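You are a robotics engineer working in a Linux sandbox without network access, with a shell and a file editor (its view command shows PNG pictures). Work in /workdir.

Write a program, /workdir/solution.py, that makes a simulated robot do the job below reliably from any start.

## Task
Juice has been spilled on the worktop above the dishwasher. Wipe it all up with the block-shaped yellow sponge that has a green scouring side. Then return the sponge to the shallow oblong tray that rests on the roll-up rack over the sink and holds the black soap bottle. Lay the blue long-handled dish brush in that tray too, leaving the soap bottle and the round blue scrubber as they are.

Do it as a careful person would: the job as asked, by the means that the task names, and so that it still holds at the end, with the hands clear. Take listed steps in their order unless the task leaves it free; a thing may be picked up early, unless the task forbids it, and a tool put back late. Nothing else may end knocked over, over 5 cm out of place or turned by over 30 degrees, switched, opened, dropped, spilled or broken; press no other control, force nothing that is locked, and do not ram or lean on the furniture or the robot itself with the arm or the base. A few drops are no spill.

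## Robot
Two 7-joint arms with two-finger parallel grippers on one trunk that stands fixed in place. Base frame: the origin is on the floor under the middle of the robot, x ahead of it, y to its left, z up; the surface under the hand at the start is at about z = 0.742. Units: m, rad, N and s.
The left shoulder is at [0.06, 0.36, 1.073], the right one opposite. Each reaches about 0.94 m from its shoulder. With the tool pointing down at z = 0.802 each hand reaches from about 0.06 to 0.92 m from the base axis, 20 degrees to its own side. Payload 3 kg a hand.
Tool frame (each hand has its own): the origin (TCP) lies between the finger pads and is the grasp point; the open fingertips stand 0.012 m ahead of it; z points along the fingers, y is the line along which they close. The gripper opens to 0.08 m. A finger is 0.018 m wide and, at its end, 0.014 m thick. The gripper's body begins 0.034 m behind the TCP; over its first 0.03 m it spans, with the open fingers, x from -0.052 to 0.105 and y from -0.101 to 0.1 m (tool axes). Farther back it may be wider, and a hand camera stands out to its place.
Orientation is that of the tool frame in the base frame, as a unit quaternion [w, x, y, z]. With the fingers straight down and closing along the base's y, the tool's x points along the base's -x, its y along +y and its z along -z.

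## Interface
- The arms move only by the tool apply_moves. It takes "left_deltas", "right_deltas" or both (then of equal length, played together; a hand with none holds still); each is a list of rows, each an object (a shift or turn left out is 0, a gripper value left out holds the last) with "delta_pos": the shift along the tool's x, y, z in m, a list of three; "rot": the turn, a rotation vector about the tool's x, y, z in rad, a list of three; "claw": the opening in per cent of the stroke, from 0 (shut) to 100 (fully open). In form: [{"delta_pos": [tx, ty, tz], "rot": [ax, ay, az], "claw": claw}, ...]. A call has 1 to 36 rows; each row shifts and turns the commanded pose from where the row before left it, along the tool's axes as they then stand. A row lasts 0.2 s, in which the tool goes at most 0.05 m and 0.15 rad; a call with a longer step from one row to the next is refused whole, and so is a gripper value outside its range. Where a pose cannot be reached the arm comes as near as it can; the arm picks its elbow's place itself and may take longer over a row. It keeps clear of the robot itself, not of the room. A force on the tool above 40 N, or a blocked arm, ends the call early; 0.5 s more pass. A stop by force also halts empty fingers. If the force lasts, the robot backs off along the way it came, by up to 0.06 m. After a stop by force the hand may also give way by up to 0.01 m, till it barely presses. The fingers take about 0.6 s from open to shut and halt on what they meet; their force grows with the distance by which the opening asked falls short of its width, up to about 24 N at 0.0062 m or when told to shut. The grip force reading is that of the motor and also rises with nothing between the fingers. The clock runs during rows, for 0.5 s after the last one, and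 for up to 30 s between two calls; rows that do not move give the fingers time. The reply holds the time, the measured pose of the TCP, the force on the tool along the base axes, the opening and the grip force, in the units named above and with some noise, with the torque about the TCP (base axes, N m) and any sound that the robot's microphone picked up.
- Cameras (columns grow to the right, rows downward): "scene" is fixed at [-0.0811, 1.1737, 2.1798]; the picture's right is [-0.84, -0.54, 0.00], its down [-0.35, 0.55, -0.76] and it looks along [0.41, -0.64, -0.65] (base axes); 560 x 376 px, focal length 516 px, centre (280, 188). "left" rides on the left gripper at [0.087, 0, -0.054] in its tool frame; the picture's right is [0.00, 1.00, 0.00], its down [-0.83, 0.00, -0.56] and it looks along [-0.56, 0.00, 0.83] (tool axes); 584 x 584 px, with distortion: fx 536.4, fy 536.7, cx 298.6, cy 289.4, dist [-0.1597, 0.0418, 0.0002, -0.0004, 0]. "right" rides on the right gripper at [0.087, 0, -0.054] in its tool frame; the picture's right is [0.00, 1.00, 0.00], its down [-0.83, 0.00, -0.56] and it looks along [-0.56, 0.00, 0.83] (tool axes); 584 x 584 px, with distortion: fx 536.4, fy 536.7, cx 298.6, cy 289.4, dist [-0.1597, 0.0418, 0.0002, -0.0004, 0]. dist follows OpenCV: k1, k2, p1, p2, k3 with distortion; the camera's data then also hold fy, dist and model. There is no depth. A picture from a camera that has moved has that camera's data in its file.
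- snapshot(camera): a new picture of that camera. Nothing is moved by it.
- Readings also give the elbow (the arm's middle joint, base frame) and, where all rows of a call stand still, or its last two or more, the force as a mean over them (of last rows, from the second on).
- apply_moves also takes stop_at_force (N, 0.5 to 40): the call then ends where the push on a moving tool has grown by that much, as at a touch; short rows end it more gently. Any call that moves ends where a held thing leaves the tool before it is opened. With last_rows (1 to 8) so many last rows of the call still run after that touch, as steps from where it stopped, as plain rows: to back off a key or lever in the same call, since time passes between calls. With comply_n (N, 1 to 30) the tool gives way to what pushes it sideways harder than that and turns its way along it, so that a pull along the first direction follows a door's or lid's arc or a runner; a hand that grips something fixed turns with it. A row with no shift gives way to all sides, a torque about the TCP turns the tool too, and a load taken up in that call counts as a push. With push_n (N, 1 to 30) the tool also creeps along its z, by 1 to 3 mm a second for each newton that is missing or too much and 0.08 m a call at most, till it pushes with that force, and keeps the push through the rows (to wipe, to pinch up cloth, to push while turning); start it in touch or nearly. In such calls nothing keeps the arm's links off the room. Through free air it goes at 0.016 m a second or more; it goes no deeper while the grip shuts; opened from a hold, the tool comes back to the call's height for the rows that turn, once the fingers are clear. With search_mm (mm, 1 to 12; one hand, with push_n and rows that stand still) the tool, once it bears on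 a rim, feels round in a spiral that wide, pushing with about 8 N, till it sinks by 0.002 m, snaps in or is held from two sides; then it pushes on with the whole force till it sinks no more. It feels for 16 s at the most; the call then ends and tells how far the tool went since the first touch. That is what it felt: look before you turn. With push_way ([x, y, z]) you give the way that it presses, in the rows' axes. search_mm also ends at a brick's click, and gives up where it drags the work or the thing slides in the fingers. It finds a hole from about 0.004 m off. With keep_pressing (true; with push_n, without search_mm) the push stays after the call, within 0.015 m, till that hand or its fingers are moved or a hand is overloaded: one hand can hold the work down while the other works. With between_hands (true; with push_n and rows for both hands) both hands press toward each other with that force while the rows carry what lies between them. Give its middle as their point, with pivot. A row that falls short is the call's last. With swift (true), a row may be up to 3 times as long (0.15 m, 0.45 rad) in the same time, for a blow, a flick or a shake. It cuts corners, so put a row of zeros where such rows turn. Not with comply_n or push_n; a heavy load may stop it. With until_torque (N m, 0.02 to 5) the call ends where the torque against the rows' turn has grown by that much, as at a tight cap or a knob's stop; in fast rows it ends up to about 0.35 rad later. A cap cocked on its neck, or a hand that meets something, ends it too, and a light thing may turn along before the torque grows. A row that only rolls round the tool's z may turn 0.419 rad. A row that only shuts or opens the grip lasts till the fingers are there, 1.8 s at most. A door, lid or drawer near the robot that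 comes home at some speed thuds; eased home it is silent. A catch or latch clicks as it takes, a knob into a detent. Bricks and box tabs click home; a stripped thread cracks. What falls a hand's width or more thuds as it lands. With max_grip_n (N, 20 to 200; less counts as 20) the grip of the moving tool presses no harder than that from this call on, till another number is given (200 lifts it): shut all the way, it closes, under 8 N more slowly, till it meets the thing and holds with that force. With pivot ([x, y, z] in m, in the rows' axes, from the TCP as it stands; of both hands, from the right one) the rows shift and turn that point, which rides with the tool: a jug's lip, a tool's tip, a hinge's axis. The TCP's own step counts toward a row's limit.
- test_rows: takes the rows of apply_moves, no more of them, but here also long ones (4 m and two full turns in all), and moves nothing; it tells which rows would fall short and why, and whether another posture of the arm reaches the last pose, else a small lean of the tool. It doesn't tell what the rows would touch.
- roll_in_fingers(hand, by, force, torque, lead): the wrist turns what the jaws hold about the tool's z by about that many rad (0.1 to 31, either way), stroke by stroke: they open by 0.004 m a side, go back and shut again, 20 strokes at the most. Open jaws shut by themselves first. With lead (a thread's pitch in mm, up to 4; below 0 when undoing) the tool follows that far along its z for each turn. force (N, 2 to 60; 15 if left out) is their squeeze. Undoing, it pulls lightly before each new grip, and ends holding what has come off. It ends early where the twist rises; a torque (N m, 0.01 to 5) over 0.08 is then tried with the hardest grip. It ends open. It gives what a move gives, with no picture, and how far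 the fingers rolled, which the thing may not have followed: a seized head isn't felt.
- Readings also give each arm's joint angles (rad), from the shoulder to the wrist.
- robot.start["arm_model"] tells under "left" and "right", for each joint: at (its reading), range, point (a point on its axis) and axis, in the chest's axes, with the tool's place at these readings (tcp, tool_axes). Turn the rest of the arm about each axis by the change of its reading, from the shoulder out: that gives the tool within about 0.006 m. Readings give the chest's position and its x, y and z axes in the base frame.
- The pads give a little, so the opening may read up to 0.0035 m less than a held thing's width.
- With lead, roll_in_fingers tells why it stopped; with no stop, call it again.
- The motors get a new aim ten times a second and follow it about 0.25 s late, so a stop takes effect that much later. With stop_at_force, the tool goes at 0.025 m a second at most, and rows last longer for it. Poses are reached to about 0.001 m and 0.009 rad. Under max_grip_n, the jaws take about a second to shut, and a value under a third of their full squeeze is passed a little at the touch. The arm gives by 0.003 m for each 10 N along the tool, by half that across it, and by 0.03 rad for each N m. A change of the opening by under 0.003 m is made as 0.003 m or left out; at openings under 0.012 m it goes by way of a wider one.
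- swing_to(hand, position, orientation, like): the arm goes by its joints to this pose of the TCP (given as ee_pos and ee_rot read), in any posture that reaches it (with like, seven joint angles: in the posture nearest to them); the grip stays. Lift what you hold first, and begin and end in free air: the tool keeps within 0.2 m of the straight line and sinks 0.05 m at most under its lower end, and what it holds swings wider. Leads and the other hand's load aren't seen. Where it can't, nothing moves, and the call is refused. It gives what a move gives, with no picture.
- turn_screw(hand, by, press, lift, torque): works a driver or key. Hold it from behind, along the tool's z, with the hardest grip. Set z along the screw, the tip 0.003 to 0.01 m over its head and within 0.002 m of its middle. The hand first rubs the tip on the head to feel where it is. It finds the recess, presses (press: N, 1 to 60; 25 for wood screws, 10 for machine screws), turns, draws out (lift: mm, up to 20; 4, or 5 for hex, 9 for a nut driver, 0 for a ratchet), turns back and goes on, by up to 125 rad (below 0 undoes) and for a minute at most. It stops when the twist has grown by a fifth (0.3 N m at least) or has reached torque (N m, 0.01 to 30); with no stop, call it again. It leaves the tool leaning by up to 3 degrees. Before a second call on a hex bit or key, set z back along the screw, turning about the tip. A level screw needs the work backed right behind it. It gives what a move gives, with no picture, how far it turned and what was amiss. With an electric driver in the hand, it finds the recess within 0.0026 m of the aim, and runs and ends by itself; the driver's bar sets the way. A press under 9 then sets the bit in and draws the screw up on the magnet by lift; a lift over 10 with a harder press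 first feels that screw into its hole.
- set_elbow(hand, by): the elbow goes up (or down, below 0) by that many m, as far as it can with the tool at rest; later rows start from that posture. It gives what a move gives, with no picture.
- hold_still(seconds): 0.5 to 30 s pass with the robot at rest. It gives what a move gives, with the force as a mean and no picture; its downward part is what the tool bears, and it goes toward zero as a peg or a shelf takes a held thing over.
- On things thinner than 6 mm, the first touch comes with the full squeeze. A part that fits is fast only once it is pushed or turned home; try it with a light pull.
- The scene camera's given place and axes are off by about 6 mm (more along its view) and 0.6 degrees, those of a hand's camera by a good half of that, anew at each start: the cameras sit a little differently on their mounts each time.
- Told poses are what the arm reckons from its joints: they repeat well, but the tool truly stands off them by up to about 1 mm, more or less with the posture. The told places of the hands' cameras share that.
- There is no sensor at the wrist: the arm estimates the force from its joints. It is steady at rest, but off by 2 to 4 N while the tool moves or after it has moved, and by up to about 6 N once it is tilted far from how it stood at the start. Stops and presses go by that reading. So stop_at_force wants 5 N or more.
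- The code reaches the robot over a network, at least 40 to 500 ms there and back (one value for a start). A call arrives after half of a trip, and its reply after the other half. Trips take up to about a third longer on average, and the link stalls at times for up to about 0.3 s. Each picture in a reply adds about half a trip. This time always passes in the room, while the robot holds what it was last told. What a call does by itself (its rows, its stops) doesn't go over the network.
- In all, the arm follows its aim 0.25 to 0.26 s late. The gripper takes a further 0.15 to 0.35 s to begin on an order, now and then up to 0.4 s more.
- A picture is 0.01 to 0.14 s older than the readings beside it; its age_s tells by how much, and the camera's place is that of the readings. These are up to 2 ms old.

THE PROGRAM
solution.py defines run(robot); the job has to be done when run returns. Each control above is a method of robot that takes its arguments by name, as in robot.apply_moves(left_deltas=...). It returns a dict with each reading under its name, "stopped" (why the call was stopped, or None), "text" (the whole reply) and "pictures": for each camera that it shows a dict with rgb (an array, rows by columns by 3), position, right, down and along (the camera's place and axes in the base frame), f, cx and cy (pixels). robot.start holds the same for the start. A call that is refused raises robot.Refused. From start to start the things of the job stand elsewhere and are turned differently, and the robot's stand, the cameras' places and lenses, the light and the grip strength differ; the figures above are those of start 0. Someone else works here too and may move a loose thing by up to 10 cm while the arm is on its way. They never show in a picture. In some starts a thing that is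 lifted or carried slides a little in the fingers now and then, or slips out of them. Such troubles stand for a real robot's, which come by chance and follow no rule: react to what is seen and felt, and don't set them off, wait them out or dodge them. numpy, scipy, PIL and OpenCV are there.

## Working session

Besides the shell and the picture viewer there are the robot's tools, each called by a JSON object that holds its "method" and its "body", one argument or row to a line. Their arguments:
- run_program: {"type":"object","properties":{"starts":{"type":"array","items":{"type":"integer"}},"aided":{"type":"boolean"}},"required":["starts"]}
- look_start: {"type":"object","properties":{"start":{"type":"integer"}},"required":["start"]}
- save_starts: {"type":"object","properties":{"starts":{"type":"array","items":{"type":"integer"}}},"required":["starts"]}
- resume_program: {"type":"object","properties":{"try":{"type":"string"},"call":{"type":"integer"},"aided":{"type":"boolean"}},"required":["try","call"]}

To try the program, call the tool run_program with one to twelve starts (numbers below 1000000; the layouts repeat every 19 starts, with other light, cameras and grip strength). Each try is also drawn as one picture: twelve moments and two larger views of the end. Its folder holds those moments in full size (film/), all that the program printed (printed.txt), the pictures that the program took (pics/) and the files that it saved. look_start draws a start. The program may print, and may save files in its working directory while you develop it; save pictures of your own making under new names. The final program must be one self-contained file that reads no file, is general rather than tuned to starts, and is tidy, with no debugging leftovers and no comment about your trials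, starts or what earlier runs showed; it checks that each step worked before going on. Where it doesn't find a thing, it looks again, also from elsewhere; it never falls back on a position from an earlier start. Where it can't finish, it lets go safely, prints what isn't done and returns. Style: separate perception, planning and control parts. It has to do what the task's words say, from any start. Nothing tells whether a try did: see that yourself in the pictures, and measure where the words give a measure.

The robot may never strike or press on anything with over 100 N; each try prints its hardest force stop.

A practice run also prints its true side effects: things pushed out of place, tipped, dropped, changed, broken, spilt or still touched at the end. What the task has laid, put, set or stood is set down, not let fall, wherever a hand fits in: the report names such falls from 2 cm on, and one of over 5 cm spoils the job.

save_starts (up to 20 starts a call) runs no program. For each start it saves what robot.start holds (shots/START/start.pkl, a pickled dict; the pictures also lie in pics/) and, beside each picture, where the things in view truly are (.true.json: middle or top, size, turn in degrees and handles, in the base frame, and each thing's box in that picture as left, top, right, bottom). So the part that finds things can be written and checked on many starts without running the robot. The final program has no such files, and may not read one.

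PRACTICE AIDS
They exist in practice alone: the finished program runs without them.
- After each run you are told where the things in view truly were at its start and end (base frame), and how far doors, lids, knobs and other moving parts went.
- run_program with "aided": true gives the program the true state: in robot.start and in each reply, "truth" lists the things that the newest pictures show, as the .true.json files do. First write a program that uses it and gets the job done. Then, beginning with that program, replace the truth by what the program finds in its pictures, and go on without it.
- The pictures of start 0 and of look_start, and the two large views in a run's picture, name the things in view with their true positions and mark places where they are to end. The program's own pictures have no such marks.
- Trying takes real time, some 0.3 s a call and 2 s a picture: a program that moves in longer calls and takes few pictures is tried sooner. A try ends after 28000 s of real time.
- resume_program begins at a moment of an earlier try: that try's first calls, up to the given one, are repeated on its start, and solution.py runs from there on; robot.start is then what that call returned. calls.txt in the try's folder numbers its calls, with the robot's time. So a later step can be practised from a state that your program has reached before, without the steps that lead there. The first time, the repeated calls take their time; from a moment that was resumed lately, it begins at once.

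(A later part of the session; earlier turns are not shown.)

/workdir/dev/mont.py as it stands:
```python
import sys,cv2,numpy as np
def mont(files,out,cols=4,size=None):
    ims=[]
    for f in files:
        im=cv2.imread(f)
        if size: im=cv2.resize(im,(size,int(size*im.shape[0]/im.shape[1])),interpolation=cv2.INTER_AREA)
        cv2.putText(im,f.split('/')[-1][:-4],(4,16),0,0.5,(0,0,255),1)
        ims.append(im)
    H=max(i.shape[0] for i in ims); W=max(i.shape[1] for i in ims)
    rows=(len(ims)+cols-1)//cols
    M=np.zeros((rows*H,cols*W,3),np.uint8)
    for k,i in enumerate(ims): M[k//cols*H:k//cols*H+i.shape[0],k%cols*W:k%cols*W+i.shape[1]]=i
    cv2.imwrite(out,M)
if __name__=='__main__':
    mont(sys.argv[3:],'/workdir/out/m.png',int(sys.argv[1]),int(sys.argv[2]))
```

```bash
cd /workdir; grep -v "look " runs/009_start0/printed.txt | cut -c1-170 | head -150
```

```text
   0.0   spot scrubber m 0.91 at [ 0.776 -0.137  0.972] yaw 127 tilt 0 bottom 0.9320
   2.8    mv l 7  [0.4195, 0.44, 1.1925] F [-0.9, -0.2, 0.7] w 0.08 0.0 
   3.8    mv r 2  [0.6225, -0.1281, 1.1766] F [1.4, -3.2, -0.5] w 0.08 0.1 
   6.1    mv r 7  [0.6487, -0.2133, 1.177] F [-1.5, -1.8, 0.4] w 0.08 0.1 
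   6.1   measure scrubber m 0.89 at [ 0.778 -0.139  0.97 ] yaw 146 tilt 3 bottom 0.9278
   6.1   settle scrubber m 0.90 at [ 0.777 -0.139  0.97 ] yaw 132 tilt 0 bottom 0.9301
   6.1 MEASURE_TRAY (True, array([ 0.756, -0.153,  0.93 ]), np.float64(1.4), array([ 0.777, -0.139,  0.93 ]), array([ 0.88 , -0.162,  0.93 ]), [np.float64(0.9131484087193
  11.4    mv r 9  [0.4197, -0.439, 1.1937] F [-3.0, -0.7, 0.8] w 0.08 0.0 
  13.3    mv l 6  [0.4901, 0.3625, 1.2325] F [-0.8, -0.6, 0.2] w 0.08 0.1 
  15.6    mv l 7  [0.4708, 0.2358, 1.2331] F [-0.7, -0.1, 0.5] w 0.08 0.1 
  15.6   spot dish brush m 0.88 at [0.692 0.307 0.946] yaw 21 tilt 0 bottom 0.9131 ERR [-3.3  1.1 -2.2] yaw 0.1
  15.6   spot sponge m 0.98 at [0.578 0.351 0.927] yaw 92 tilt 0 bottom 0.9131 ERR [-1.5  1.2 -1.9] yaw 0.2
  19.0    mv l 7  [0.6883, 0.3056, 1.1281] F [-1.7, -0.1, 1.2] w 0.08 0.0 
  21.3    mv l 7  [0.6914, 0.3685, 1.1278] F [-0.9, 0.6, 1.0] w 0.08 0.1 
  21.3   measure dish brush m 0.86 at [0.694 0.304 0.945] yaw 22 tilt 0 bottom 0.9127 ERR [-1.5 -1.  -2.7] yaw 0.8
  21.3   settle dish brush m 0.87 at [0.694 0.304 0.946] yaw 22 tilt 0 bottom 0.9131 ERR [-1.7 -0.9 -2.2] yaw 0.8
  24.1    mv l 6  [0.5032, 0.3835, 1.128] F [-1.0, 0.4, 0.9] w 0.08 0.1 
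  26.4    mv l 7  [0.5031, 0.3214, 1.1283] F [-1.0, 0.4, -0.2] w 0.08 0.1 
  26.4   measure sponge m 0.98 at [0.579 0.35  0.927] yaw 92 tilt 1 bottom 0.9121 ERR [-0.6 -0.3 -2.1] yaw 0.2
  26.4   settle sponge m 0.98 at [0.579 0.35  0.927] yaw 92 tilt 0 bottom 0.9131 ERR [-0.8 -0.3 -1.9] yaw 0.3
  26.4 SURVEY (array([0.913, 0.913]), array([0.87 , 0.566, 0.913]), 61.28, array([0.477, 0.11 , 0.913]), array([0.561, 0.218, 0.913]))
  26.4 PLAN sponge left site [0.    0.    0.007] tilt/yaw [0.   0.15 1.61] goal [0.621 0.068 0.927] 0 cost 2.6 strokes 6
  32.4    mv l 11  [0.5802, 0.3629, 1.0233] F [0.7, -0.4, 0.2] w 0.08 0.2 
  32.4   fit sponge m 0.96 at [0.581 0.349 0.927] yaw 92 tilt 0 bottom 0.9131 ERR [ 1.2 -0.8 -1.9] yaw 0.4
  34.5    mv l 6  [0.5802, 0.3539, 0.9689] F [-0.7, 0.4, 1.5] w 0.08 0.0 
  34.5   fit sponge m 0.96 at [0.581 0.35  0.927] yaw 92 tilt 0 bottom 0.9131 ERR [ 1.4 -0.3 -1.9] yaw 0.4
  37.1    mv l 4 {'stop_at_force': 10} [0.5814, 0.3492, 0.9341] F [-1.1, 0.3, 1.0] w 0.08 0.1 
  37.1   fit sponge m 0.97 at [0.581 0.35  0.927] yaw 93 tilt 0 bottom 0.9131 ERR [ 1.4  0.2 -1.9] yaw 0.9
  38.9    mv l 1  [0.5817, 0.3493, 0.9349] F [-0.8, 0.2, 1.5] w 0.0357 8.8 stopped in row 1 (left hand): the held thing left the tool; the commanded pose is now the measu
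  40.2    mv l 1  [0.5816, 0.3493, 0.9352] F [-1.5, 0.9, 1.1] w 0.0428 6.3 
  40.2   fit sponge m 0.96 at [0.582 0.348 0.932] yaw 92 tilt 1 bottom 0.9172 ERR [-0.4 -1.6  3.1] yaw 0.4
  41.8    mv l 3  [0.5815, 0.3493, 0.9637] F [-0.9, -0.3, -0.6] w 0.0428 6.6 
  41.8   fit sponge m 0.97 at [0.582 0.349 0.958] yaw 92 tilt 1 bottom 0.9435 ERR [ 0.5 -1.2  2.4] yaw 0.4
  41.8 CHECK_HOLD False
  47.4    mv l 23  [0.5071, 0.2576, 0.9641] F [-1.1, 0.7, 0.3] w 0.0428 6.4 
  47.4   fit sponge m 0.99 at [0.507 0.258 0.957] yaw 0 tilt 0 bottom 0.9424 ERR [-1.1 -0.4 -0.4] yaw 88.4
  47.4 CHECK_HOLD True
  48.8    mv l 2  [0.5069, 0.2576, 0.9701] F [-0.2, -0.2, -0.1] w 0.0428 5.4 
  48.8   fit sponge m 0.98 at [0.507 0.258 0.963] yaw 0 tilt 0 bottom 0.9489 ERR [-1.3 -0.4  0.3] yaw 88.5
  48.8 CHECK_HOLD False
  50.1    mv l 2  [0.506, 0.2573, 0.9688] F [-0.7, -0.3, 0.5] w 0.0428 6.0 
  50.1   fit sponge m 0.99 at [0.506 0.257 0.961] yaw -0 tilt 1 bottom 0.9462 ERR [-0.9  0.3 -1. ] yaw 87.5
  50.1 CHECK_HOLD False
  51.5    mv l 2  [0.5056, 0.2577, 0.9544] F [-0.4, 1.1, 0.2] w 0.0428 6.3 
  51.5   fit sponge m 0.98 at [0.506 0.258 0.947] yaw 0 tilt 1 bottom 0.9313 ERR [-1.3 -0.3 -0.5] yaw 88.1
  51.5 CHECK_HOLD False
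  55.5    mv l 15 {'stop_at_force': 6.0} [0.5053, 0.2576, 0.9321] F [-1.3, -0.4, 4.5] w 0.043 7.2 stopped in row 15 (left hand): the force on the tool changed by as much 
  59.5    mv l 17 {'push_n': 6.0} [0.5056, 0.072, 0.9308] F [-1.7, 4.1, 5.4] w 0.043 6.2 
  63.5    mv l 17 {'push_n': 6.0} [0.5294, 0.2568, 0.9305] F [-1.9, -3.2, 6.1] w 0.0431 7.0 
  67.5    mv l 17 {'push_n': 6.0} [0.53, 0.0722, 0.93] F [0.1, 3.9, 5.6] w 0.043 6.8 
  71.6    mv l 17 {'push_n': 6.0} [0.5181, 0.2585, 0.9298] F [-1.1, -3.8, 5.2] w 0.043 6.6 
  75.6    mv l 17 {'push_n': 6.0} [0.5186, 0.0737, 0.9296] F [0.0, 3.7, 5.3] w 0.043 6.8 
  75.6   fit sponge m 0.98 at [0.519 0.074 0.93 ] yaw 0 tilt 0 bottom 0.9153 ERR [-1.5 -0.3  0.6] yaw 88.1
  75.6 CHECK_HOLD True
  77.2    mv l 3  [0.5175, 0.0727, 0.9599] F [-0.8, -0.3, -0.2] w 0.0429 6.4 
  77.2   fit sponge m 0.98 at [0.518 0.073 0.954] yaw 0 tilt 2 bottom 0.9385 ERR [-1.4 -0.3  0.2] yaw 88.1
  77.2 CHECK_HOLD True
  78.6    mv l 2  [0.5174, 0.0729, 0.9671] F [-0.5, 0.1, -0.6] w 0.0429 6.6 
  78.6   fit sponge m 0.98 at [0.518 0.073 0.961] yaw 0 tilt 2 bottom 0.9453 ERR [-1.4 -0.1  1.2] yaw 88.1
  78.6 CHECK_HOLD False
  80.7    mv l 6  [0.6204, 0.0671, 0.9665] F [-0.8, 0.8, -0.7] w 0.0429 6.1 
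  80.7   fit sponge m 0.98 at [0.621 0.067 0.96 ] yaw -0 tilt 0 bottom 0.9458 ERR [-1.3  0.1  0.1] yaw 88.0
  80.7 CHECK_HOLD False
  82.0    mv l 2  [0.6192, 0.068, 0.9528] F [-1.5, 0.4, 0.4] w 0.0429 6.2 
  82.0   fit sponge m 0.98 at [0.62  0.068 0.946] yaw 0 tilt 1 bottom 0.9312 ERR [-0.4  0.   0.1] yaw 88.1
  82.0 CHECK_HOLD False
  86.0    mv l 15 {'stop_at_force': 6.0} [0.6203, 0.0674, 0.931] F [0.4, -0.1, 3.6] w 0.043 6.9 stopped in row 15 (left hand): the force on the tool changed by as much as
  87.2    mv l 1  [0.6203, 0.0672, 0.9302] F [-0.7, -0.3, 1.0] w 0.074 0.0 
  88.1    mv l 1  [0.6203, 0.0672, 0.9303] F [-0.5, -0.4, 1.0] w 0.074 0.0 
  90.1    mv l 7  [0.6323, 0.068, 1.0198] F [-0.6, -0.5, 0.3] w 0.074 0.0 
  91.3    mv l 1  [0.6323, 0.068, 1.0199] F [-0.5, -0.4, 0.2] w 0.08 0.0 
  92.2    mv l 1  [0.6323, 0.068, 1.0198] F [-0.6, -0.4, 0.3] w 0.08 0.0 
  93.8    mv l 5  [0.5402, 0.0741, 1.1273] F [0.2, 1.4, 0.8] w 0.08 0.1 
  96.1    mv l 7  [0.5703, 0.13, 1.1275] F [-0.4, -0.5, 0.9] w 0.08 0.0 
  96.1   measure sponge m 0.98 at [0.621 0.068 0.927] yaw 0 tilt 0 bottom 0.9130 ERR [-1.5  0.7 -1.7] yaw 88.1
  96.1   settle sponge m 0.99 at [0.621 0.068 0.927] yaw 0 tilt 0 bottom 0.9130 ERR [-1.3  0.6 -2. ] yaw 88.1
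  98.4    mv l 5  [0.4616, 0.2217, 1.1082] F [0.0, 0.6, 2.2] w 0.08 0.1 
 100.7    mv l 7  [0.4381, 0.1637, 1.1083] F [-0.3, 0.9, -0.2] w 0.08 0.1 
 100.7 JUICE_LEFT (0.0, None)
 100.7 PLAN sponge right site [0.    0.    0.007] tilt/yaw [0.    0.    0.001] goal [ 0.643 -0.132  0.944] 1 cost 1.3 strokes 0
 104.9    mv l 8  [0.4198, 0.4407, 1.193] F [-0.4, -0.7, -1.1] w 0.08 0.1 
 108.4    mv r 14  [0.6199, 0.0687, 1.0237] F [-1.1, -0.3, 0.4] w 0.08 0.0 
 108.4   fit sponge m 0.95 at [0.62  0.065 0.927] yaw -0 tilt 0 bottom 0.9130 ERR [-2.1 -2.  -2. ] yaw 87.8
 110.6    mv r 6  [0.6207, 0.0656, 0.9698] F [-1.0, -1.1, 2.4] w 0.08 0.2 
 110.6   fit sponge m 0.95 at [0.621 0.066 0.927] yaw 0 tilt 0 bottom 0.9130 ERR [-1.2 -1.  -2. ] yaw 88.2
 113.2    mv r 4 {'stop_at_force': 10} [0.6206, 0.0654, 0.9341] F [-1.7, -1.4, 0.5] w 0.08 0.0 
 113.2   fit sponge m 0.96 at [0.622 0.065 0.927] yaw 0 tilt 0 bottom 0.9130 ERR [-0.5 -1.7 -2. ] yaw 88.3
 115.2    mv r 1  [0.6207, 0.0654, 0.9348] F [-0.2, -1.4, 1.1] w 0.0357 8.5 stopped in row 1 (right hand): the held thing left the tool; the commanded pose is now the mea
 116.5    mv r 1  [0.6207, 0.0654, 0.9351] F [-0.2, -1.2, 0.5] w 0.0431 5.7 
 116.5   fit sponge m 0.98 at [0.62  0.065 0.93 ] yaw -0 tilt 0 bottom 0.9157 ERR [-2.4 -0.6  0.9] yaw 88.0
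 118.1    mv r 3  [0.6204, 0.0651, 0.9805] F [-1.3, -1.5, 0.3] w 0.0431 5.9 
 118.1   fit sponge m 0.98 at [0.62  0.065 0.974] yaw 0 tilt 0 bottom 0.9596 ERR [-2.5  0.1  1.1] yaw 88.0
 118.1 CHECK_HOLD False
 120.9    mv r 9  [0.6434, -0.1328, 0.9807] F [-0.3, -0.5, -0.8] w 0.0431 5.9 
 120.9   fit sponge m 0.98 at [ 0.643 -0.133  0.975] yaw 1 tilt 1 bottom 0.9603 ERR [-2.5 -0.8  1. ] yaw 89.3
 120.9 CHECK_HOLD False
 122.2    mv r 2  [0.6431, -0.1315, 0.9681] F [-1.2, -0.5, -0.8] w 0.0431 6.3 
 122.2   fit sponge m 0.98 at [ 0.642 -0.132  0.962] yaw 2 tilt 1 bottom 0.9470 ERR [-1.8 -0.5  0.9] yaw 89.8
 122.2 CHECK_HOLD False
 125.4    mv r 15 {'stop_at_force': 6.0} [0.6435, -0.1314, 0.9514] F [-1.6, 1.2, 2.4] w 0.0432 5.8 stopped in row 11 (right hand): the force on the tool changed by as muc
 126.7    mv r 1  [0.6435, -0.1314, 0.9512] F [-0.9, 0.7, -0.1] w 0.0742 0.1 
 127.5    mv r 1  [0.6435, -0.1314, 0.9514] F [-0.9, 0.7, 0.0] w 0.0742 0.0 
 129.5    mv r 7  [0.6427, -0.1316, 1.0407] F [-2.6, -1.3, -0.7] w 0.0742 0.0 
 130.8    mv r 1  [0.6428, -0.1316, 1.0407] F [-2.5, -1.2, -0.7] w 0.08 0.1 
 131.6    mv r 1  [0.6428, -0.1316, 1.0407] F [-2.5, -1.0, -0.7] w 0.08 0.1 
 133.1    mv r 4  [0.5629, -0.1292, 1.1463] F [1.3, -0.8, 0.3] w 0.08 0.1 
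 135.3    mv r 7  [0.5863, -0.1881, 1.1445] F [1.0, -1.2, 0.7] w 0.08 0.1 
 135.3   measure sponge m 0.97 at [ 0.642 -0.132  0.945] yaw 1 tilt 3 bottom 0.9281 ERR [-1.6 -0.7 -0.9] yaw 89.1
 135.3   settle sponge m 0.97 at [ 0.643 -0.131  0.944] yaw 1 tilt 0 bottom 0.9300 ERR [-1.2 -0.3 -2. ] yaw 89.3
 135.3 PLAN dish brush left site [0.045 0.    0.052] tilt/yaw [-0.   -0.45  0.38] goal [ 0.621 -0.201  0.93 ] -5 cost 2.5 strokes 0
 139.8    mv r 8  [0.4187, -0.4392, 1.1926] F [0.1, -0.9, -0.9] w 0.08 0.1 
 142.4    mv l 9  [0.6965, 0.3042, 1.0456] F [-1.6, -0.7, 0.4] w 0.08 0.1 
 142.4   fit dish brush m 0.89 at [0.695 0.303 0.946] yaw 23 tilt 0 bottom 0.9131 ERR [-1.9  0.5 -2.2] yaw 2.3
 144.6    mv l 6  [0.7192, 0.3139, 0.9961] F [-2.3, -0.4, 0.4] w 0.08 0.0 
 144.6   fit dish brush m 0.89 at [0.691 0.303 0.946] yaw 24 tilt 0 bottom 0.9131 ERR [-5.2  0.8 -2.2] yaw 2.6
 147.1    mv l 4 {'stop_at_force': 10} [0.73, 0.3205, 0.9645] F [-2.6, -0.5, 1.6] w 0.08 0.0 
 147.1   fit dish brush m 0.89 at [0.692 0.303 0.946] yaw 26 tilt 0 bottom 0.9131 ERR [-6.5  3.7 -2.2] yaw 5.2
 149.1    mv l 1  [0.73, 0.3203, 0.9645] F [-2.7, -0.3, 1.7] w 0.0133 24.0 
 149.9    mv l 1  [0.73, 0.3203, 0.9645] F [-2.6, -0.4, 1.7] w 0.0133 24.0 
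 149.9   fit dish brush m 0.94 at [0.692 0.304 0.947] yaw 23 tilt 15 bottom 0.8694 ERR [ -7.7  -2.8 -20.6] yaw 0.3
 151.5    mv l 3  [0.7298, 0.32, 1.012] F [0.0, 0.3, 1.1] w 0.0 18.9 stopped in row 3 (left hand): the held thing left the tool; the commanded pose is now the measured on
trying again: the left arm was stopped (stopped in row 3 (left hand): the held thing left the tool; the commanded pose is now the measured one)
 152.9    mv l 1  [0.7298, 0.3202, 1.0123] F [-0.3, 0.2, 0.6] w 0.074 0.1 
 153.7    mv l 1  [0.7298, 0.3202, 1.0123] F [-0.5, 0.0, 0.7] w 0.074 0.0 
 155.8    mv l 7  [0.6936, 0.3047, 1.0934] F [-0.2, -0.1, 0.1] w 0.074 0.0 
 156.8    mv l 1  [0.6937, 0.3047, 1.0929] F [-1.5, -0.2, 1.2] w 0.08 0.0 
 157.7    mv l 1  [0.6937, 0.3047, 1.0929] F [-1.6, -0.3, 1.0] w 0.08 0.1 
 159.3    mv l 5  [0.6868, 0.3058, 1.1281] F [-1.2, -0.1, -0.1] w 0.08 0.0 
 161.6    mv l 7  [0.6888, 0.3675, 1.1282] F [-1.1, 0.6, 0.5] w 0.08 0.1 
 161.6   measure dish brush m 0.87 at [0.744 0.351 0.947] yaw 38 tilt 1 bottom 0.9109 ERR [-2.9 -1.9 -2.7] yaw -1.3
 163.7    mv l 4  [0.6874, 0.4164, 1.1077] F [-1.1, -1.9, 0.8] w 0.08 0.1 
 165.7    mv l 6  [0.7326, 0.3625, 1.1275] F [-0.8, 0.1, 1.1] w 0.08 0.1 
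 165.7   measure dish brush m 0.86 at [0.745 0.35  0.946] yaw 38 tilt 2 bottom 0.9127 ERR [-1.8 -2.  -2.6] yaw -0.5
 165.7   settle dish brush m 0.87 at [0.745 0.35  0.946] yaw 38 tilt 0 bottom 0.9130 ERR [-2.4 -1.8 -2.3] yaw -0.6
 169.9    mv l 13  [0.5642, -0.1071, 1.1439] F [-1.0, -0.3, 0.4] w 0.08 0.1 
 172.1    mv l 7  [0.6064, -0.059, 1.1459] F [-0.6, 0.3, 0.2] w 0.08 0.0 
 172.1   measure sponge m 0.95 at [ 0.644 -0.131  0.944] yaw 3 tilt 1 bottom 0.9291 ERR [-0.1  0.3 -1.7] yaw -89.4
 172.1   settle sponge m 0.95 at [ 0.644 -0.131  0.944] yaw 2 tilt 0 bottom 0.9300 ERR [ 0.   0.3 -2. ] yaw -89.7
 172.1 PLAN dish brush left site [0.045 0.    0.052] tilt/yaw [-0.   -0.45  0.67] goal [ 0.621 -0.201  0.93 ] -5 cost 2.5 strokes 0
 178.2    mv l 15  [0.7474, 0.3518, 1.0455] F [-0.9, 0.5, 0.7] w 0.08 0.1 
 178.2   fit dish brush m 0.90 at [0.745 0.35  0.946] yaw 39 tilt 0 bottom 0.9130 ERR [-2.  -2.  -2.3] yaw -0.4
 180.3    mv l 6  [0.7661, 0.3664, 0.9954] F [-0.7, 0.3, 0.8] w 0.08 0.0 
 180.3   fit dish brush m 0.89 at [0.743 0.348 0.946] yaw 38 tilt 0 bottom 0.9130 ERR [-3.8 -3.4 -2.3] yaw -0.5
 182.8    mv l 4 {'stop_at_force': 10} [0.7768, 0.3746, 0.9655] F [-1.9, 0.1, 1.8] w 0.08 0.1 
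 182.8   fit dish brush m 0.88 at [0.743 0.351 0.946] yaw 28 tilt 0 bottom 0.9130 ERR [  4.  -12.9  -2.3] yaw -10.9
 184.9    mv l 1  [0.7768, 0.3746, 0.9655] F [-1.9, 0.1, 2.0] w 0.0134 24.1 
 185.8    mv l 1  [0.7768, 0.3746, 0.9655] F [-1.8, 0.0, 2.0] w 0.0134 23.4 
 185.8   fit dish brush m 0.94 at [0.745 0.349 0.947] yaw 39 tilt 15 bottom 0.8691 ERR [ -6.1  -5.7 -20.7] yaw -0.5
 187.7    mv l 4  [0.7762, 0.3739, 1.025] F [-1.1, -1.0, -0.5] w 0.0134 24.7 
 187.7   fit dish brush m 0.93 at [0.744 0.348 1.007] yaw 39 tilt 15 bottom 0.9289 ERR [ -6.7  -5.4 -20.1] yaw -0.5
```

```bash
cd /workdir && grep -v "look \| mv .*w 0.0[78]\|measure\|CHECK_HOLD False" runs/009_start0/printed.txt | cut -c1-190 | sed -n 96,175p; ls runs/009_start0/pics | sed -n 1,400p | grep png | tr '\n' ' ' | cut -c1-1200
```

```text
 202.4   fit dish brush m 0.90 at [ 0.505 -0.187  0.993] yaw -5 tilt 10 bottom 0.9286 ERR [ -7.3   0.8 -14.9] yaw -0.2
 202.4 CHECK_HOLD True
 203.8    mv l 2  [0.547, -0.191, 1.0086] F [-1.1, -0.6, 0.0] w 0.0134 24.0 
 203.8   fit dish brush m 0.91 at [ 0.505 -0.187  0.991] yaw -5 tilt 13 bottom 0.9179 ERR [ -8.3   1.2 -17.9] yaw -0.2
 203.8 CHECK_HOLD True
 205.2    mv l 2  [0.5471, -0.1912, 1.0108] F [-0.6, 0.0, 0.3] w 0.0134 23.7 
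 205.2   fit dish brush m 0.91 at [ 0.505 -0.187  0.993] yaw -5 tilt 14 bottom 0.9167 ERR [ -9.5   1.1 -19.4] yaw -0.2
 207.4    mv l 6  [0.6671, -0.2062, 1.0105] F [-0.6, -1.5, -0.4] w 0.0133 24.1 
 207.4   fit dish brush m 0.80 at [ 0.623 -0.202  0.998] yaw -5 tilt 16 bottom 0.9151 ERR [-10.4   0.  -16.2] yaw -0.3
 207.4 CHECK_HOLD True
 208.8    mv l 2  [0.6668, -0.2062, 1.0109] F [-0.9, -1.5, -0.5] w 0.0133 24.0 
 208.8   fit dish brush m 0.80 at [ 0.625 -0.202  0.995] yaw -5 tilt 14 bottom 0.9180 ERR [ -7.8   0.8 -16.7] yaw -0.3
 208.8 CHECK_HOLD True
trying again: the dish brush keeps sliding in the fingers
 215.8    mv l 28  [0.6651, 0.0678, 0.9777] F [-1.6, 0.0, -0.4] w 0.0132 24.1 
 218.2    mv l 24 {'stop_at_force': 6.0} [0.6649, 0.0673, 0.9663] F [-1.0, -0.4, 1.4] w 0.0132 24.0 stopped in row 9 (left hand): the force on the tool changed by as much as was asked; the c
 219.5    mv l 18 {'stop_at_force': 6.0} [0.6649, 0.0673, 0.9663] F [-1.1, -0.4, 2.2] w 0.0132 24.5 stopped in row 4 (left hand): the force on the tool changed by as much as was asked; the c
 229.6   settle dish brush m 0.87 at [0.627 0.072 0.946] yaw -0 tilt 0 bottom 0.9130 ERR [-1.3  0.6 -2.3] yaw -0.1
 234.6   settle sponge m 0.95 at [ 0.644 -0.131  0.944] yaw 2 tilt 0 bottom 0.9300 ERR [ 0.1  0.2 -2. ] yaw -89.7
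 234.6 PLAN dish brush right site [0.045 0.    0.052] tilt/yaw [-0.    -0.15  -0.001] goal [ 0.618 -0.202  0.93 ] -3 cost 1.6 strokes 0
 244.2   fit dish brush m 0.88 at [0.627 0.072 0.946] yaw -0 tilt 0 bottom 0.9130 ERR [-0.7 -0.1 -2.3] yaw -0.4
 246.3   fit dish brush m 0.85 at [0.628 0.073 0.946] yaw -3 tilt 0 bottom 0.9130 ERR [-0.5 -2.  -2.3] yaw -3.1
 248.9   fit dish brush m 0.80 at [0.629 0.068 0.946] yaw 0 tilt 0 bottom 0.9130 ERR [ 1.  -2.  -2.3] yaw 0.5
 250.9    mv r 1  [0.6697, 0.0705, 0.9649] F [-0.6, -0.9, 0.8] w 0.0143 24.2 
 251.7    mv r 1  [0.6697, 0.0706, 0.9649] F [-0.4, -1.0, 0.9] w 0.0143 23.8 
 251.7   fit dish brush m 0.93 at [0.621 0.073 0.952] yaw -3 tilt 6 bottom 0.9012 ERR [-8.  -1.  -4.1] yaw -2.2
 263.6   settle dish brush m 0.87 at [0.641 0.075 0.946] yaw -5 tilt 0 bottom 0.9130 ERR [-2.8  0.5 -2.3] yaw -0.6
 270.1   settle sponge m 0.96 at [ 0.643 -0.131  0.944] yaw 1 tilt 0 bottom 0.9300 ERR [-1.2 -0.4 -2. ] yaw 89.3
 270.1 PLAN dish brush right site [0.045 0.    0.052] tilt/yaw [ 0.    -0.15  -0.081] goal [ 0.618 -0.202  0.93 ] -3 cost 1.6 strokes 0
 274.4   fit dish brush m 0.88 at [0.644 0.074 0.946] yaw -4 tilt 0 bottom 0.9130 ERR [-0.2 -0.1 -2.3] yaw -0.4
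 276.6   fit dish brush m 0.86 at [0.645 0.076 0.946] yaw -7 tilt 0 bottom 0.9130 ERR [ 0.  -1.3 -2.3] yaw -2.5
 279.1   fit dish brush m 0.79 at [0.646 0.076 0.946] yaw -16 tilt 0 bottom 0.9130 ERR [ -0.6 -13.6  -2.3] yaw -12.2
 281.1    mv r 1  [0.6863, 0.0712, 0.9649] F [-0.6, -0.1, 0.4] w 0.0143 24.3 
 281.9    mv r 1  [0.6862, 0.0712, 0.9649] F [-0.7, -0.2, 0.6] w 0.0143 23.8 
 281.9   fit dish brush m 0.91 at [0.637 0.077 0.953] yaw -7 tilt 8 bottom 0.8963 ERR [-9.4  0.  -5.7] yaw -2.6
 283.9    mv r 4  [0.6858, 0.0719, 1.0244] F [0.4, -0.6, -0.6] w 0.0143 24.0 
 283.9   fit dish brush m 0.90 at [0.642 0.077 1.008] yaw -7 tilt 19 bottom 0.9179 ERR [ -8.9  -0.4 -25.5] yaw -1.6
 283.9 CHECK_HOLD True
 285.5    mv r 3  [0.686, 0.0715, 1.0515] F [-0.1, -0.6, 0.4] w 0.0143 23.8 
 285.5   fit dish brush m 0.91 at [0.642 0.077 1.039] yaw -7 tilt 12 bottom 0.9683 ERR [ -6.4  -1.1 -12.8] yaw -1.6
 285.5 CHECK_HOLD True
 287.1    mv r 2  [0.6862, 0.0719, 1.0403] F [0.1, -1.1, -1.3] w 0.0143 24.0 
 287.1   fit dish brush m 0.91 at [0.637 0.078 1.028] yaw -7 tilt 6 bottom 0.9758 ERR [-8.6 -0.4 -3.6] yaw -1.6
 287.1 CHECK_HOLD True
 288.5    mv r 2  [0.6865, 0.071, 1.0245] F [-3.2, -2.3, -0.6] w 0.0143 23.9 
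 288.5   fit dish brush m 0.91 at [0.643 0.076 1.008] yaw -7 tilt 12 bottom 0.9385 ERR [ -5.9  -0.7 -16.1] yaw -1.6
 288.5 CHECK_HOLD True
 290.0    mv r 2  [0.6859, 0.0718, 1.0423] F [-0.6, -1.0, -0.9] w 0.0143 24.4 
 290.0   fit dish brush m 0.91 at [0.638 0.077 1.03 ] yaw -6 tilt 1 bottom 0.9953 ERR [-6.2 -0.7  3.7] yaw -1.4
 290.0 CHECK_HOLD True
 291.6    mv r 3  [0.6866, 0.0714, 1.01] F [-0.4, -2.2, -0.9] w 0.0143 24.0 
 291.6   fit dish brush m 0.91 at [0.643 0.076 0.993] yaw -7 tilt 18 bottom 0.9049 ERR [ -8.4   0.1 -24.2] yaw -1.6
 291.6 CHECK_HOLD True
 293.2    mv r 3  [0.6859, 0.0713, 1.0502] F [0.0, 1.2, -1.3] w 0.0143 23.8 
 293.2   fit dish brush m 0.92 at [0.641 0.076 1.037] yaw -7 tilt 11 bottom 0.9699 ERR [ -6.8  -0.2 -11. ] yaw -1.6
 293.2 CHECK_HOLD True
 294.7    mv r 2  [0.6862, 0.0716, 1.037] F [-1.2, -1.4, -0.4] w 0.0143 24.3 
 294.7   fit dish brush m 0.91 at [0.644 0.076 1.022] yaw -7 tilt 12 bottom 0.9530 ERR [ -4.   -1.2 -14. ] yaw -1.6
 296.5    mv r 4  [0.6256, 0.0713, 1.0358] F [0.7, -1.5, -0.1] w 0.0143 24.6 
 296.5   fit dish brush m 0.80 at [0.583 0.076 1.036] yaw -7 tilt 12 bottom 0.9679 ERR [-4.2 -0.5  1.5] yaw -1.6
 296.5 CHECK_HOLD True
 298.0    mv r 2  [0.6258, 0.0714, 1.0242] F [1.7, -0.3, -0.3] w 0.0143 24.1 
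 298.0   fit dish brush m 0.81 at [0.585 0.076 1.023] yaw -6 tilt 12 bottom 0.9548 ERR [-2.3 -0.6 -0.7] yaw -1.5
 301.6    mv r 13  [0.5355, -0.1891, 1.0161] F [0.5, -0.3, -1.5] w 0.0143 23.9 
 301.6   fit dish brush m 0.91 at [ 0.491 -0.186  0.997] yaw -3 tilt 15 bottom 0.9172 ERR [ -9.4  -0.7 -26. ] yaw -1.4
 301.6 CHECK_HOLD True
 303.1    mv r 3  [0.5356, -0.189, 1.0432] F [-2.2, -1.4, 0.6] w 0.0143 24.0 
 303.1   fit dish brush m 0.93 at [ 0.491 -0.186  1.026] yaw -3 tilt 8 bottom 0.9696 ERR [ -7.4  -0.8 -13.3] yaw -1.4
 303.1 CHECK_HOLD True
trying again: the dish brush keeps sliding in the fingers
 307.7    mv r 17  [0.5074, 0.0681, 0.9845] F [-1.3, -1.8, 1.9] w 0.0143 24.0 
 311.1    mv r 24 {'stop_at_force': 6.0} [0.5082, 0.0679, 0.9648] F [1.9, -0.6, -0.6] w 0.0143 24.2 stopped in row 14 (right hand): the force on the tool changed by as much as was asked; the
 312.3    mv r 14 {'stop_at_force': 6.0} [0.5074, 0.0676, 0.9646] F [0.9, -1.1, 0.4] w 0.0143 23.8 stopped in row 3 (right hand): the force on the tool changed by as much as was asked; the c
 321.9   settle dish brush m 0.87 at [0.465 0.066 0.946] yaw 2 tilt 0 bottom 0.9130 ERR [-2.5 -1.1 -2.3] yaw 0.6
 326.8   settle sponge m 0.96 at [ 0.643 -0.131  0.944] yaw 1 tilt 0 bottom 0.9300 ERR [-1.1 -0.4 -2. ] yaw 89.3
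 326.8 PLAN dish brush right site [0.045 0.    0.052] tilt/yaw [0.    0.    0.029] goal [ 0.618 -0.202  0.93 ] -1 cost 1.5 strokes 0
 330.6   fit dish brush m 0.86 at [0.465 0.065 0.946] yaw 2 tilt 0 bottom 0.9130 ERR [-2.1 -1.1 -2.3] yaw 1.0
 332.8   fit dish brush m 0.87 at [0.462 0.066 0.946] yaw 1 tilt 0 bottom 0.9130 ERR [-5.2 -1.3 -2.3] yaw 0.1
 335.4   fit dish brush m 0.87 at [0.462 0.065 0.946] yaw 2 tilt 0 bottom 0.9130 ERR [-5.5 -0.7 -2.3] yaw 1.1
 337.6    mv r 1  [0.5041, 0.0664, 0.9651] F [-2.6, -1.6, 3.6] w 0.0129 23.2 
000_left.png 000_right.png 000_scene.png 003_right.png 006_right.png 010_left.png 012_left.png 015_left.png 017_left.png 020_left.png 022_left.png 025_left.png 027_left.png 029_left.png 033_left.png 035_left.png 038_left.png 040_left.png 042_left.png 044_left.png 054_left.png 057_left.png 059_left.png 061_left.png 063_left.png 073_left.png 075_left.png 078_left.png 080_left.png 084_right.png 087_right.png 089_right.png 093_right.png 095_right.png 097_right.png 099_right.png 109_right.png 111_right.png 115_left.png 117_left.png 119_left.png 122_left.png 132_left.png 134_left.png 136_left.png 138_left.png 141_left.png 143_left.png 145_left.png 148_left.png 150_left.png 153_left.png 155_left.png 157_left.png 160_left.png 162_left.png 164_left.png 166_left.png 168_left.png 170_left.png 172_left.png 174_left.png 177_left.png 179_left.png 190_left.png 192_left.png 195_left.png 197_left.png 200_right.png 203_right.png 205_right.png 208_right.png 217_right.png 219_right.png 221_right.png 223_right.png 226_right.png 228_right.png 230_right.png 233_right.png 235_right.png 237_right.png 239_right.png 241_right.png 244_right.png 246_right.png 248_right.png 250_right.png 252_right.png 254_right
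```

View /workdir/runs/009_start0/film.png

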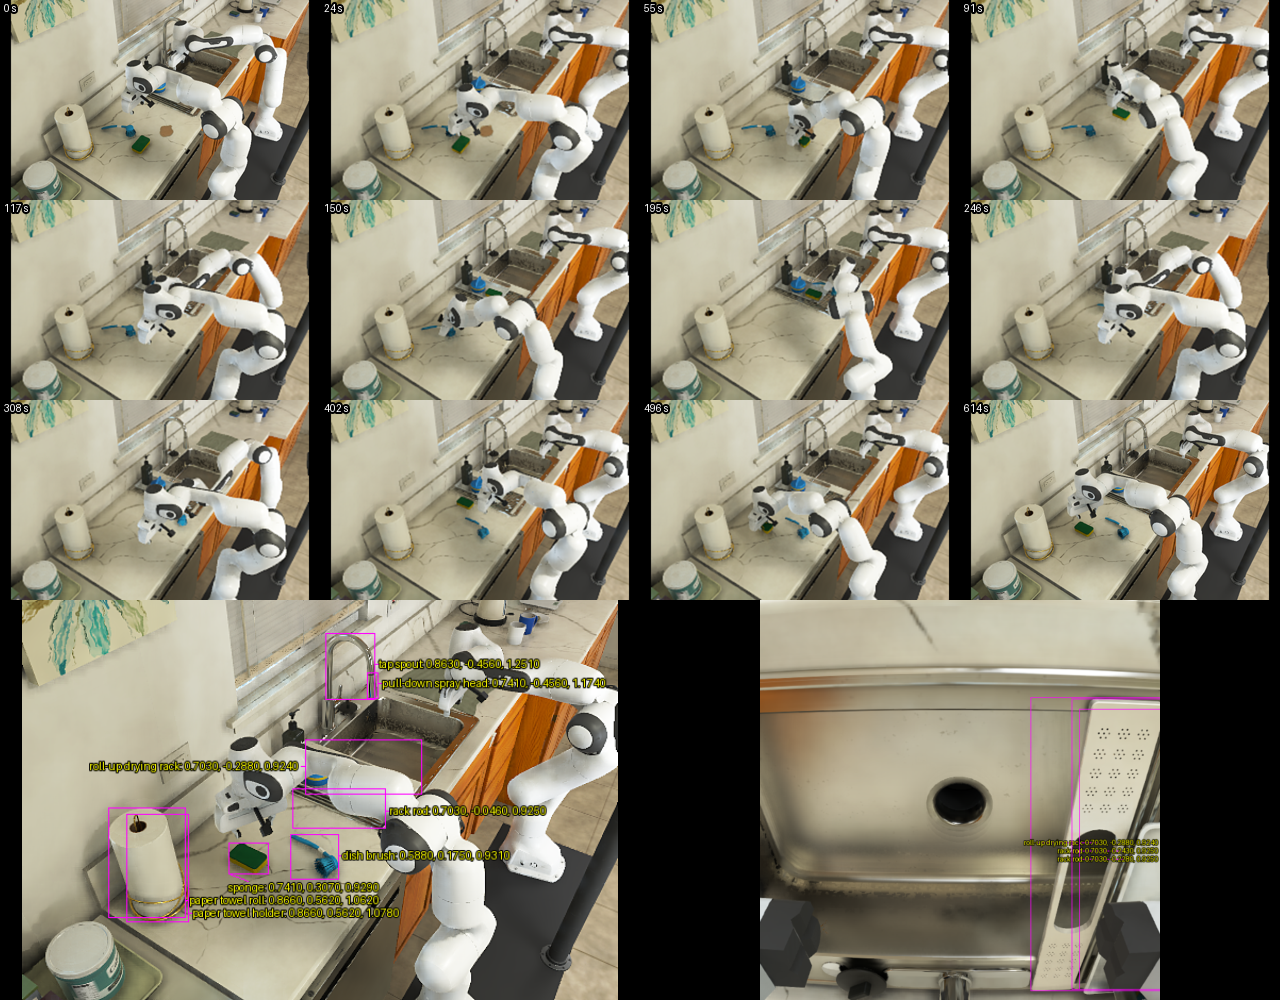

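```bash
cd /workdir && grep -n "left the tool\|trying again\|PLAN" runs/009_start0/printed.txt | cut -c1-175 | sed -n 3,60p; python3 dev/mont.py 5 320 runs/009_start0/pics/{115,117,119,122,134,136,138,141,143,200,203,205,208,217,226}_*.png 2>&1 | tail -1
```

```text
108: 100.7 PLAN sponge right site [0.    0.    0.007] tilt/yaw [0.    0.    0.001] goal [ 0.643 -0.132  0.944] 1 cost 1.3 strokes 0
119: 115.2    mv r 1  [0.6207, 0.0654, 0.9348] F [-0.2, -1.4, 1.1] w 0.0357 8.5 stopped in row 1 (right hand): the held thing left the tool; the commanded pose is now the meas
147: 135.3 PLAN dish brush left site [0.045 0.    0.052] tilt/yaw [-0.   -0.45  0.38] goal [ 0.621 -0.201  0.93 ] -5 cost 2.5 strokes 0
162: 151.5    mv l 3  [0.7298, 0.32, 1.012] F [0.0, 0.3, 1.1] w 0.0 18.9 stopped in row 3 (left hand): the held thing left the tool; the commanded pose is now the measured one
163:trying again: the left arm was stopped (stopped in row 3 (left hand): the held thing left the tool; the commanded pose is now the measured one)
186: 172.1 PLAN dish brush left site [0.045 0.    0.052] tilt/yaw [-0.   -0.45  0.67] goal [ 0.621 -0.201  0.93 ] -5 cost 2.5 strokes 0
248:trying again: the dish brush keeps sliding in the fingers
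269: 234.6 PLAN dish brush right site [0.045 0.    0.052] tilt/yaw [-0.    -0.15  -0.001] goal [ 0.618 -0.202  0.93 ] -3 cost 1.6 strokes 0
284: 253.5    mv r 4  [0.6693, 0.071, 1.0233] F [-0.3, -0.1, 0.4] w 0.0 19.0 stopped in row 4 (right hand): the held thing left the tool; the commanded pose is now the measure
285:trying again: the right arm was stopped (stopped in row 4 (right hand): the held thing left the tool; the commanded pose is now the measured one)
303: 270.1 PLAN dish brush right site [0.045 0.    0.052] tilt/yaw [ 0.    -0.15  -0.081] goal [ 0.618 -0.202  0.93 ] -3 cost 1.6 strokes 0
365:trying again: the dish brush keeps sliding in the fingers
386: 326.8 PLAN dish brush right site [0.045 0.    0.052] tilt/yaw [0.    0.    0.029] goal [ 0.618 -0.202  0.93 ] -1 cost 1.5 strokes 0
400: 340.1    mv r 4  [0.5043, 0.0667, 1.0245] F [-0.6, -1.9, -0.1] w 0.0 18.9 stopped in row 4 (right hand): the held thing left the tool; the commanded pose is now the measu
401:trying again: the right arm was stopped (stopped in row 4 (right hand): the held thing left the tool; the commanded pose is now the measured one)
430: 369.0 PLAN sponge left site [0.    0.    0.007] tilt/yaw [-0.   -0.15  0.04] goal [0.741 0.308 0.927] 0 cost 3.6 strokes 0
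441: 382.8    mv l 1  [0.6448, -0.1298, 0.9522] F [-0.2, -0.8, 2.2] w 0.0357 9.5 stopped in row 1 (left hand): the held thing left the tool; the commanded pose is now the meas
444: 384.2    mv l 3  [0.6445, -0.1296, 0.9809] F [-1.1, -0.2, -0.1] w 0.0431 6.4 stopped in row 3 (left hand): the held thing left the tool; the commanded pose is now the mea
445:trying again: the left arm was stopped (stopped in row 3 (left hand): the held thing left the tool; the commanded pose is now the measured one)
466: 410.4 PLAN sponge left site [0.    0.    0.007] tilt/yaw [-0.    -0.15   0.015] goal [0.741 0.308 0.927] 0 cost 3.1 strokes 0
476: 423.5    mv l 1  [0.7712, 0.0381, 0.9343] F [-1.0, 0.6, 0.8] w 0.0413 7.0 stopped in row 1 (left hand): the held thing left the tool; the commanded pose is now the measur
516: 449.0 PLAN sponge left site [0.    0.    0.007] tilt/yaw [0.    0.    0.014] goal [0.741 0.308 0.927] 0 cost 2.2 strokes 0
554: 480.8 PLAN sponge left site [0.    0.    0.007] tilt/yaw [ 0.     0.    -0.006] goal [0.741 0.308 0.927] 0 cost 2.2 strokes 0
592: 512.4 PLAN sponge left site [0.    0.    0.007] tilt/yaw [0.    0.    0.005] goal [0.741 0.308 0.927] 0 cost 2.2 strokes 0
603: 525.7    mv l 1  [0.7407, 0.3079, 0.9342] F [-0.8, 0.7, 2.2] w 0.0439 5.8 stopped in row 1 (left hand): the held thing left the tool; the commanded pose is now the measur
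606: 527.1    mv l 3  [0.7405, 0.308, 0.9635] F [-0.2, -0.7, 0.4] w 0.0426 6.7 stopped in row 3 (left hand): the held thing left the tool; the commanded pose is now the measur
607:trying again: the left arm was stopped (stopped in row 3 (left hand): the held thing left the tool; the commanded pose is now the measured one)
628: 550.4 PLAN sponge left site [0.    0.    0.007] tilt/yaw [0. 0. 0.] goal [0.741 0.308 0.927] 0 cost 2.2 strokes 0
666: 581.6 PLAN sponge left site [0.    0.    0.007] tilt/yaw [0.    0.    0.007] goal [0.741 0.308 0.927] 0 cost 2.2 strokes 0
676: 594.9    mv l 1  [0.742, 0.3092, 0.9349] F [-1.1, 0.6, 1.0] w 0.0357 9.1 stopped in row 1 (left hand): the held thing left the tool; the commanded pose is now the measure
```

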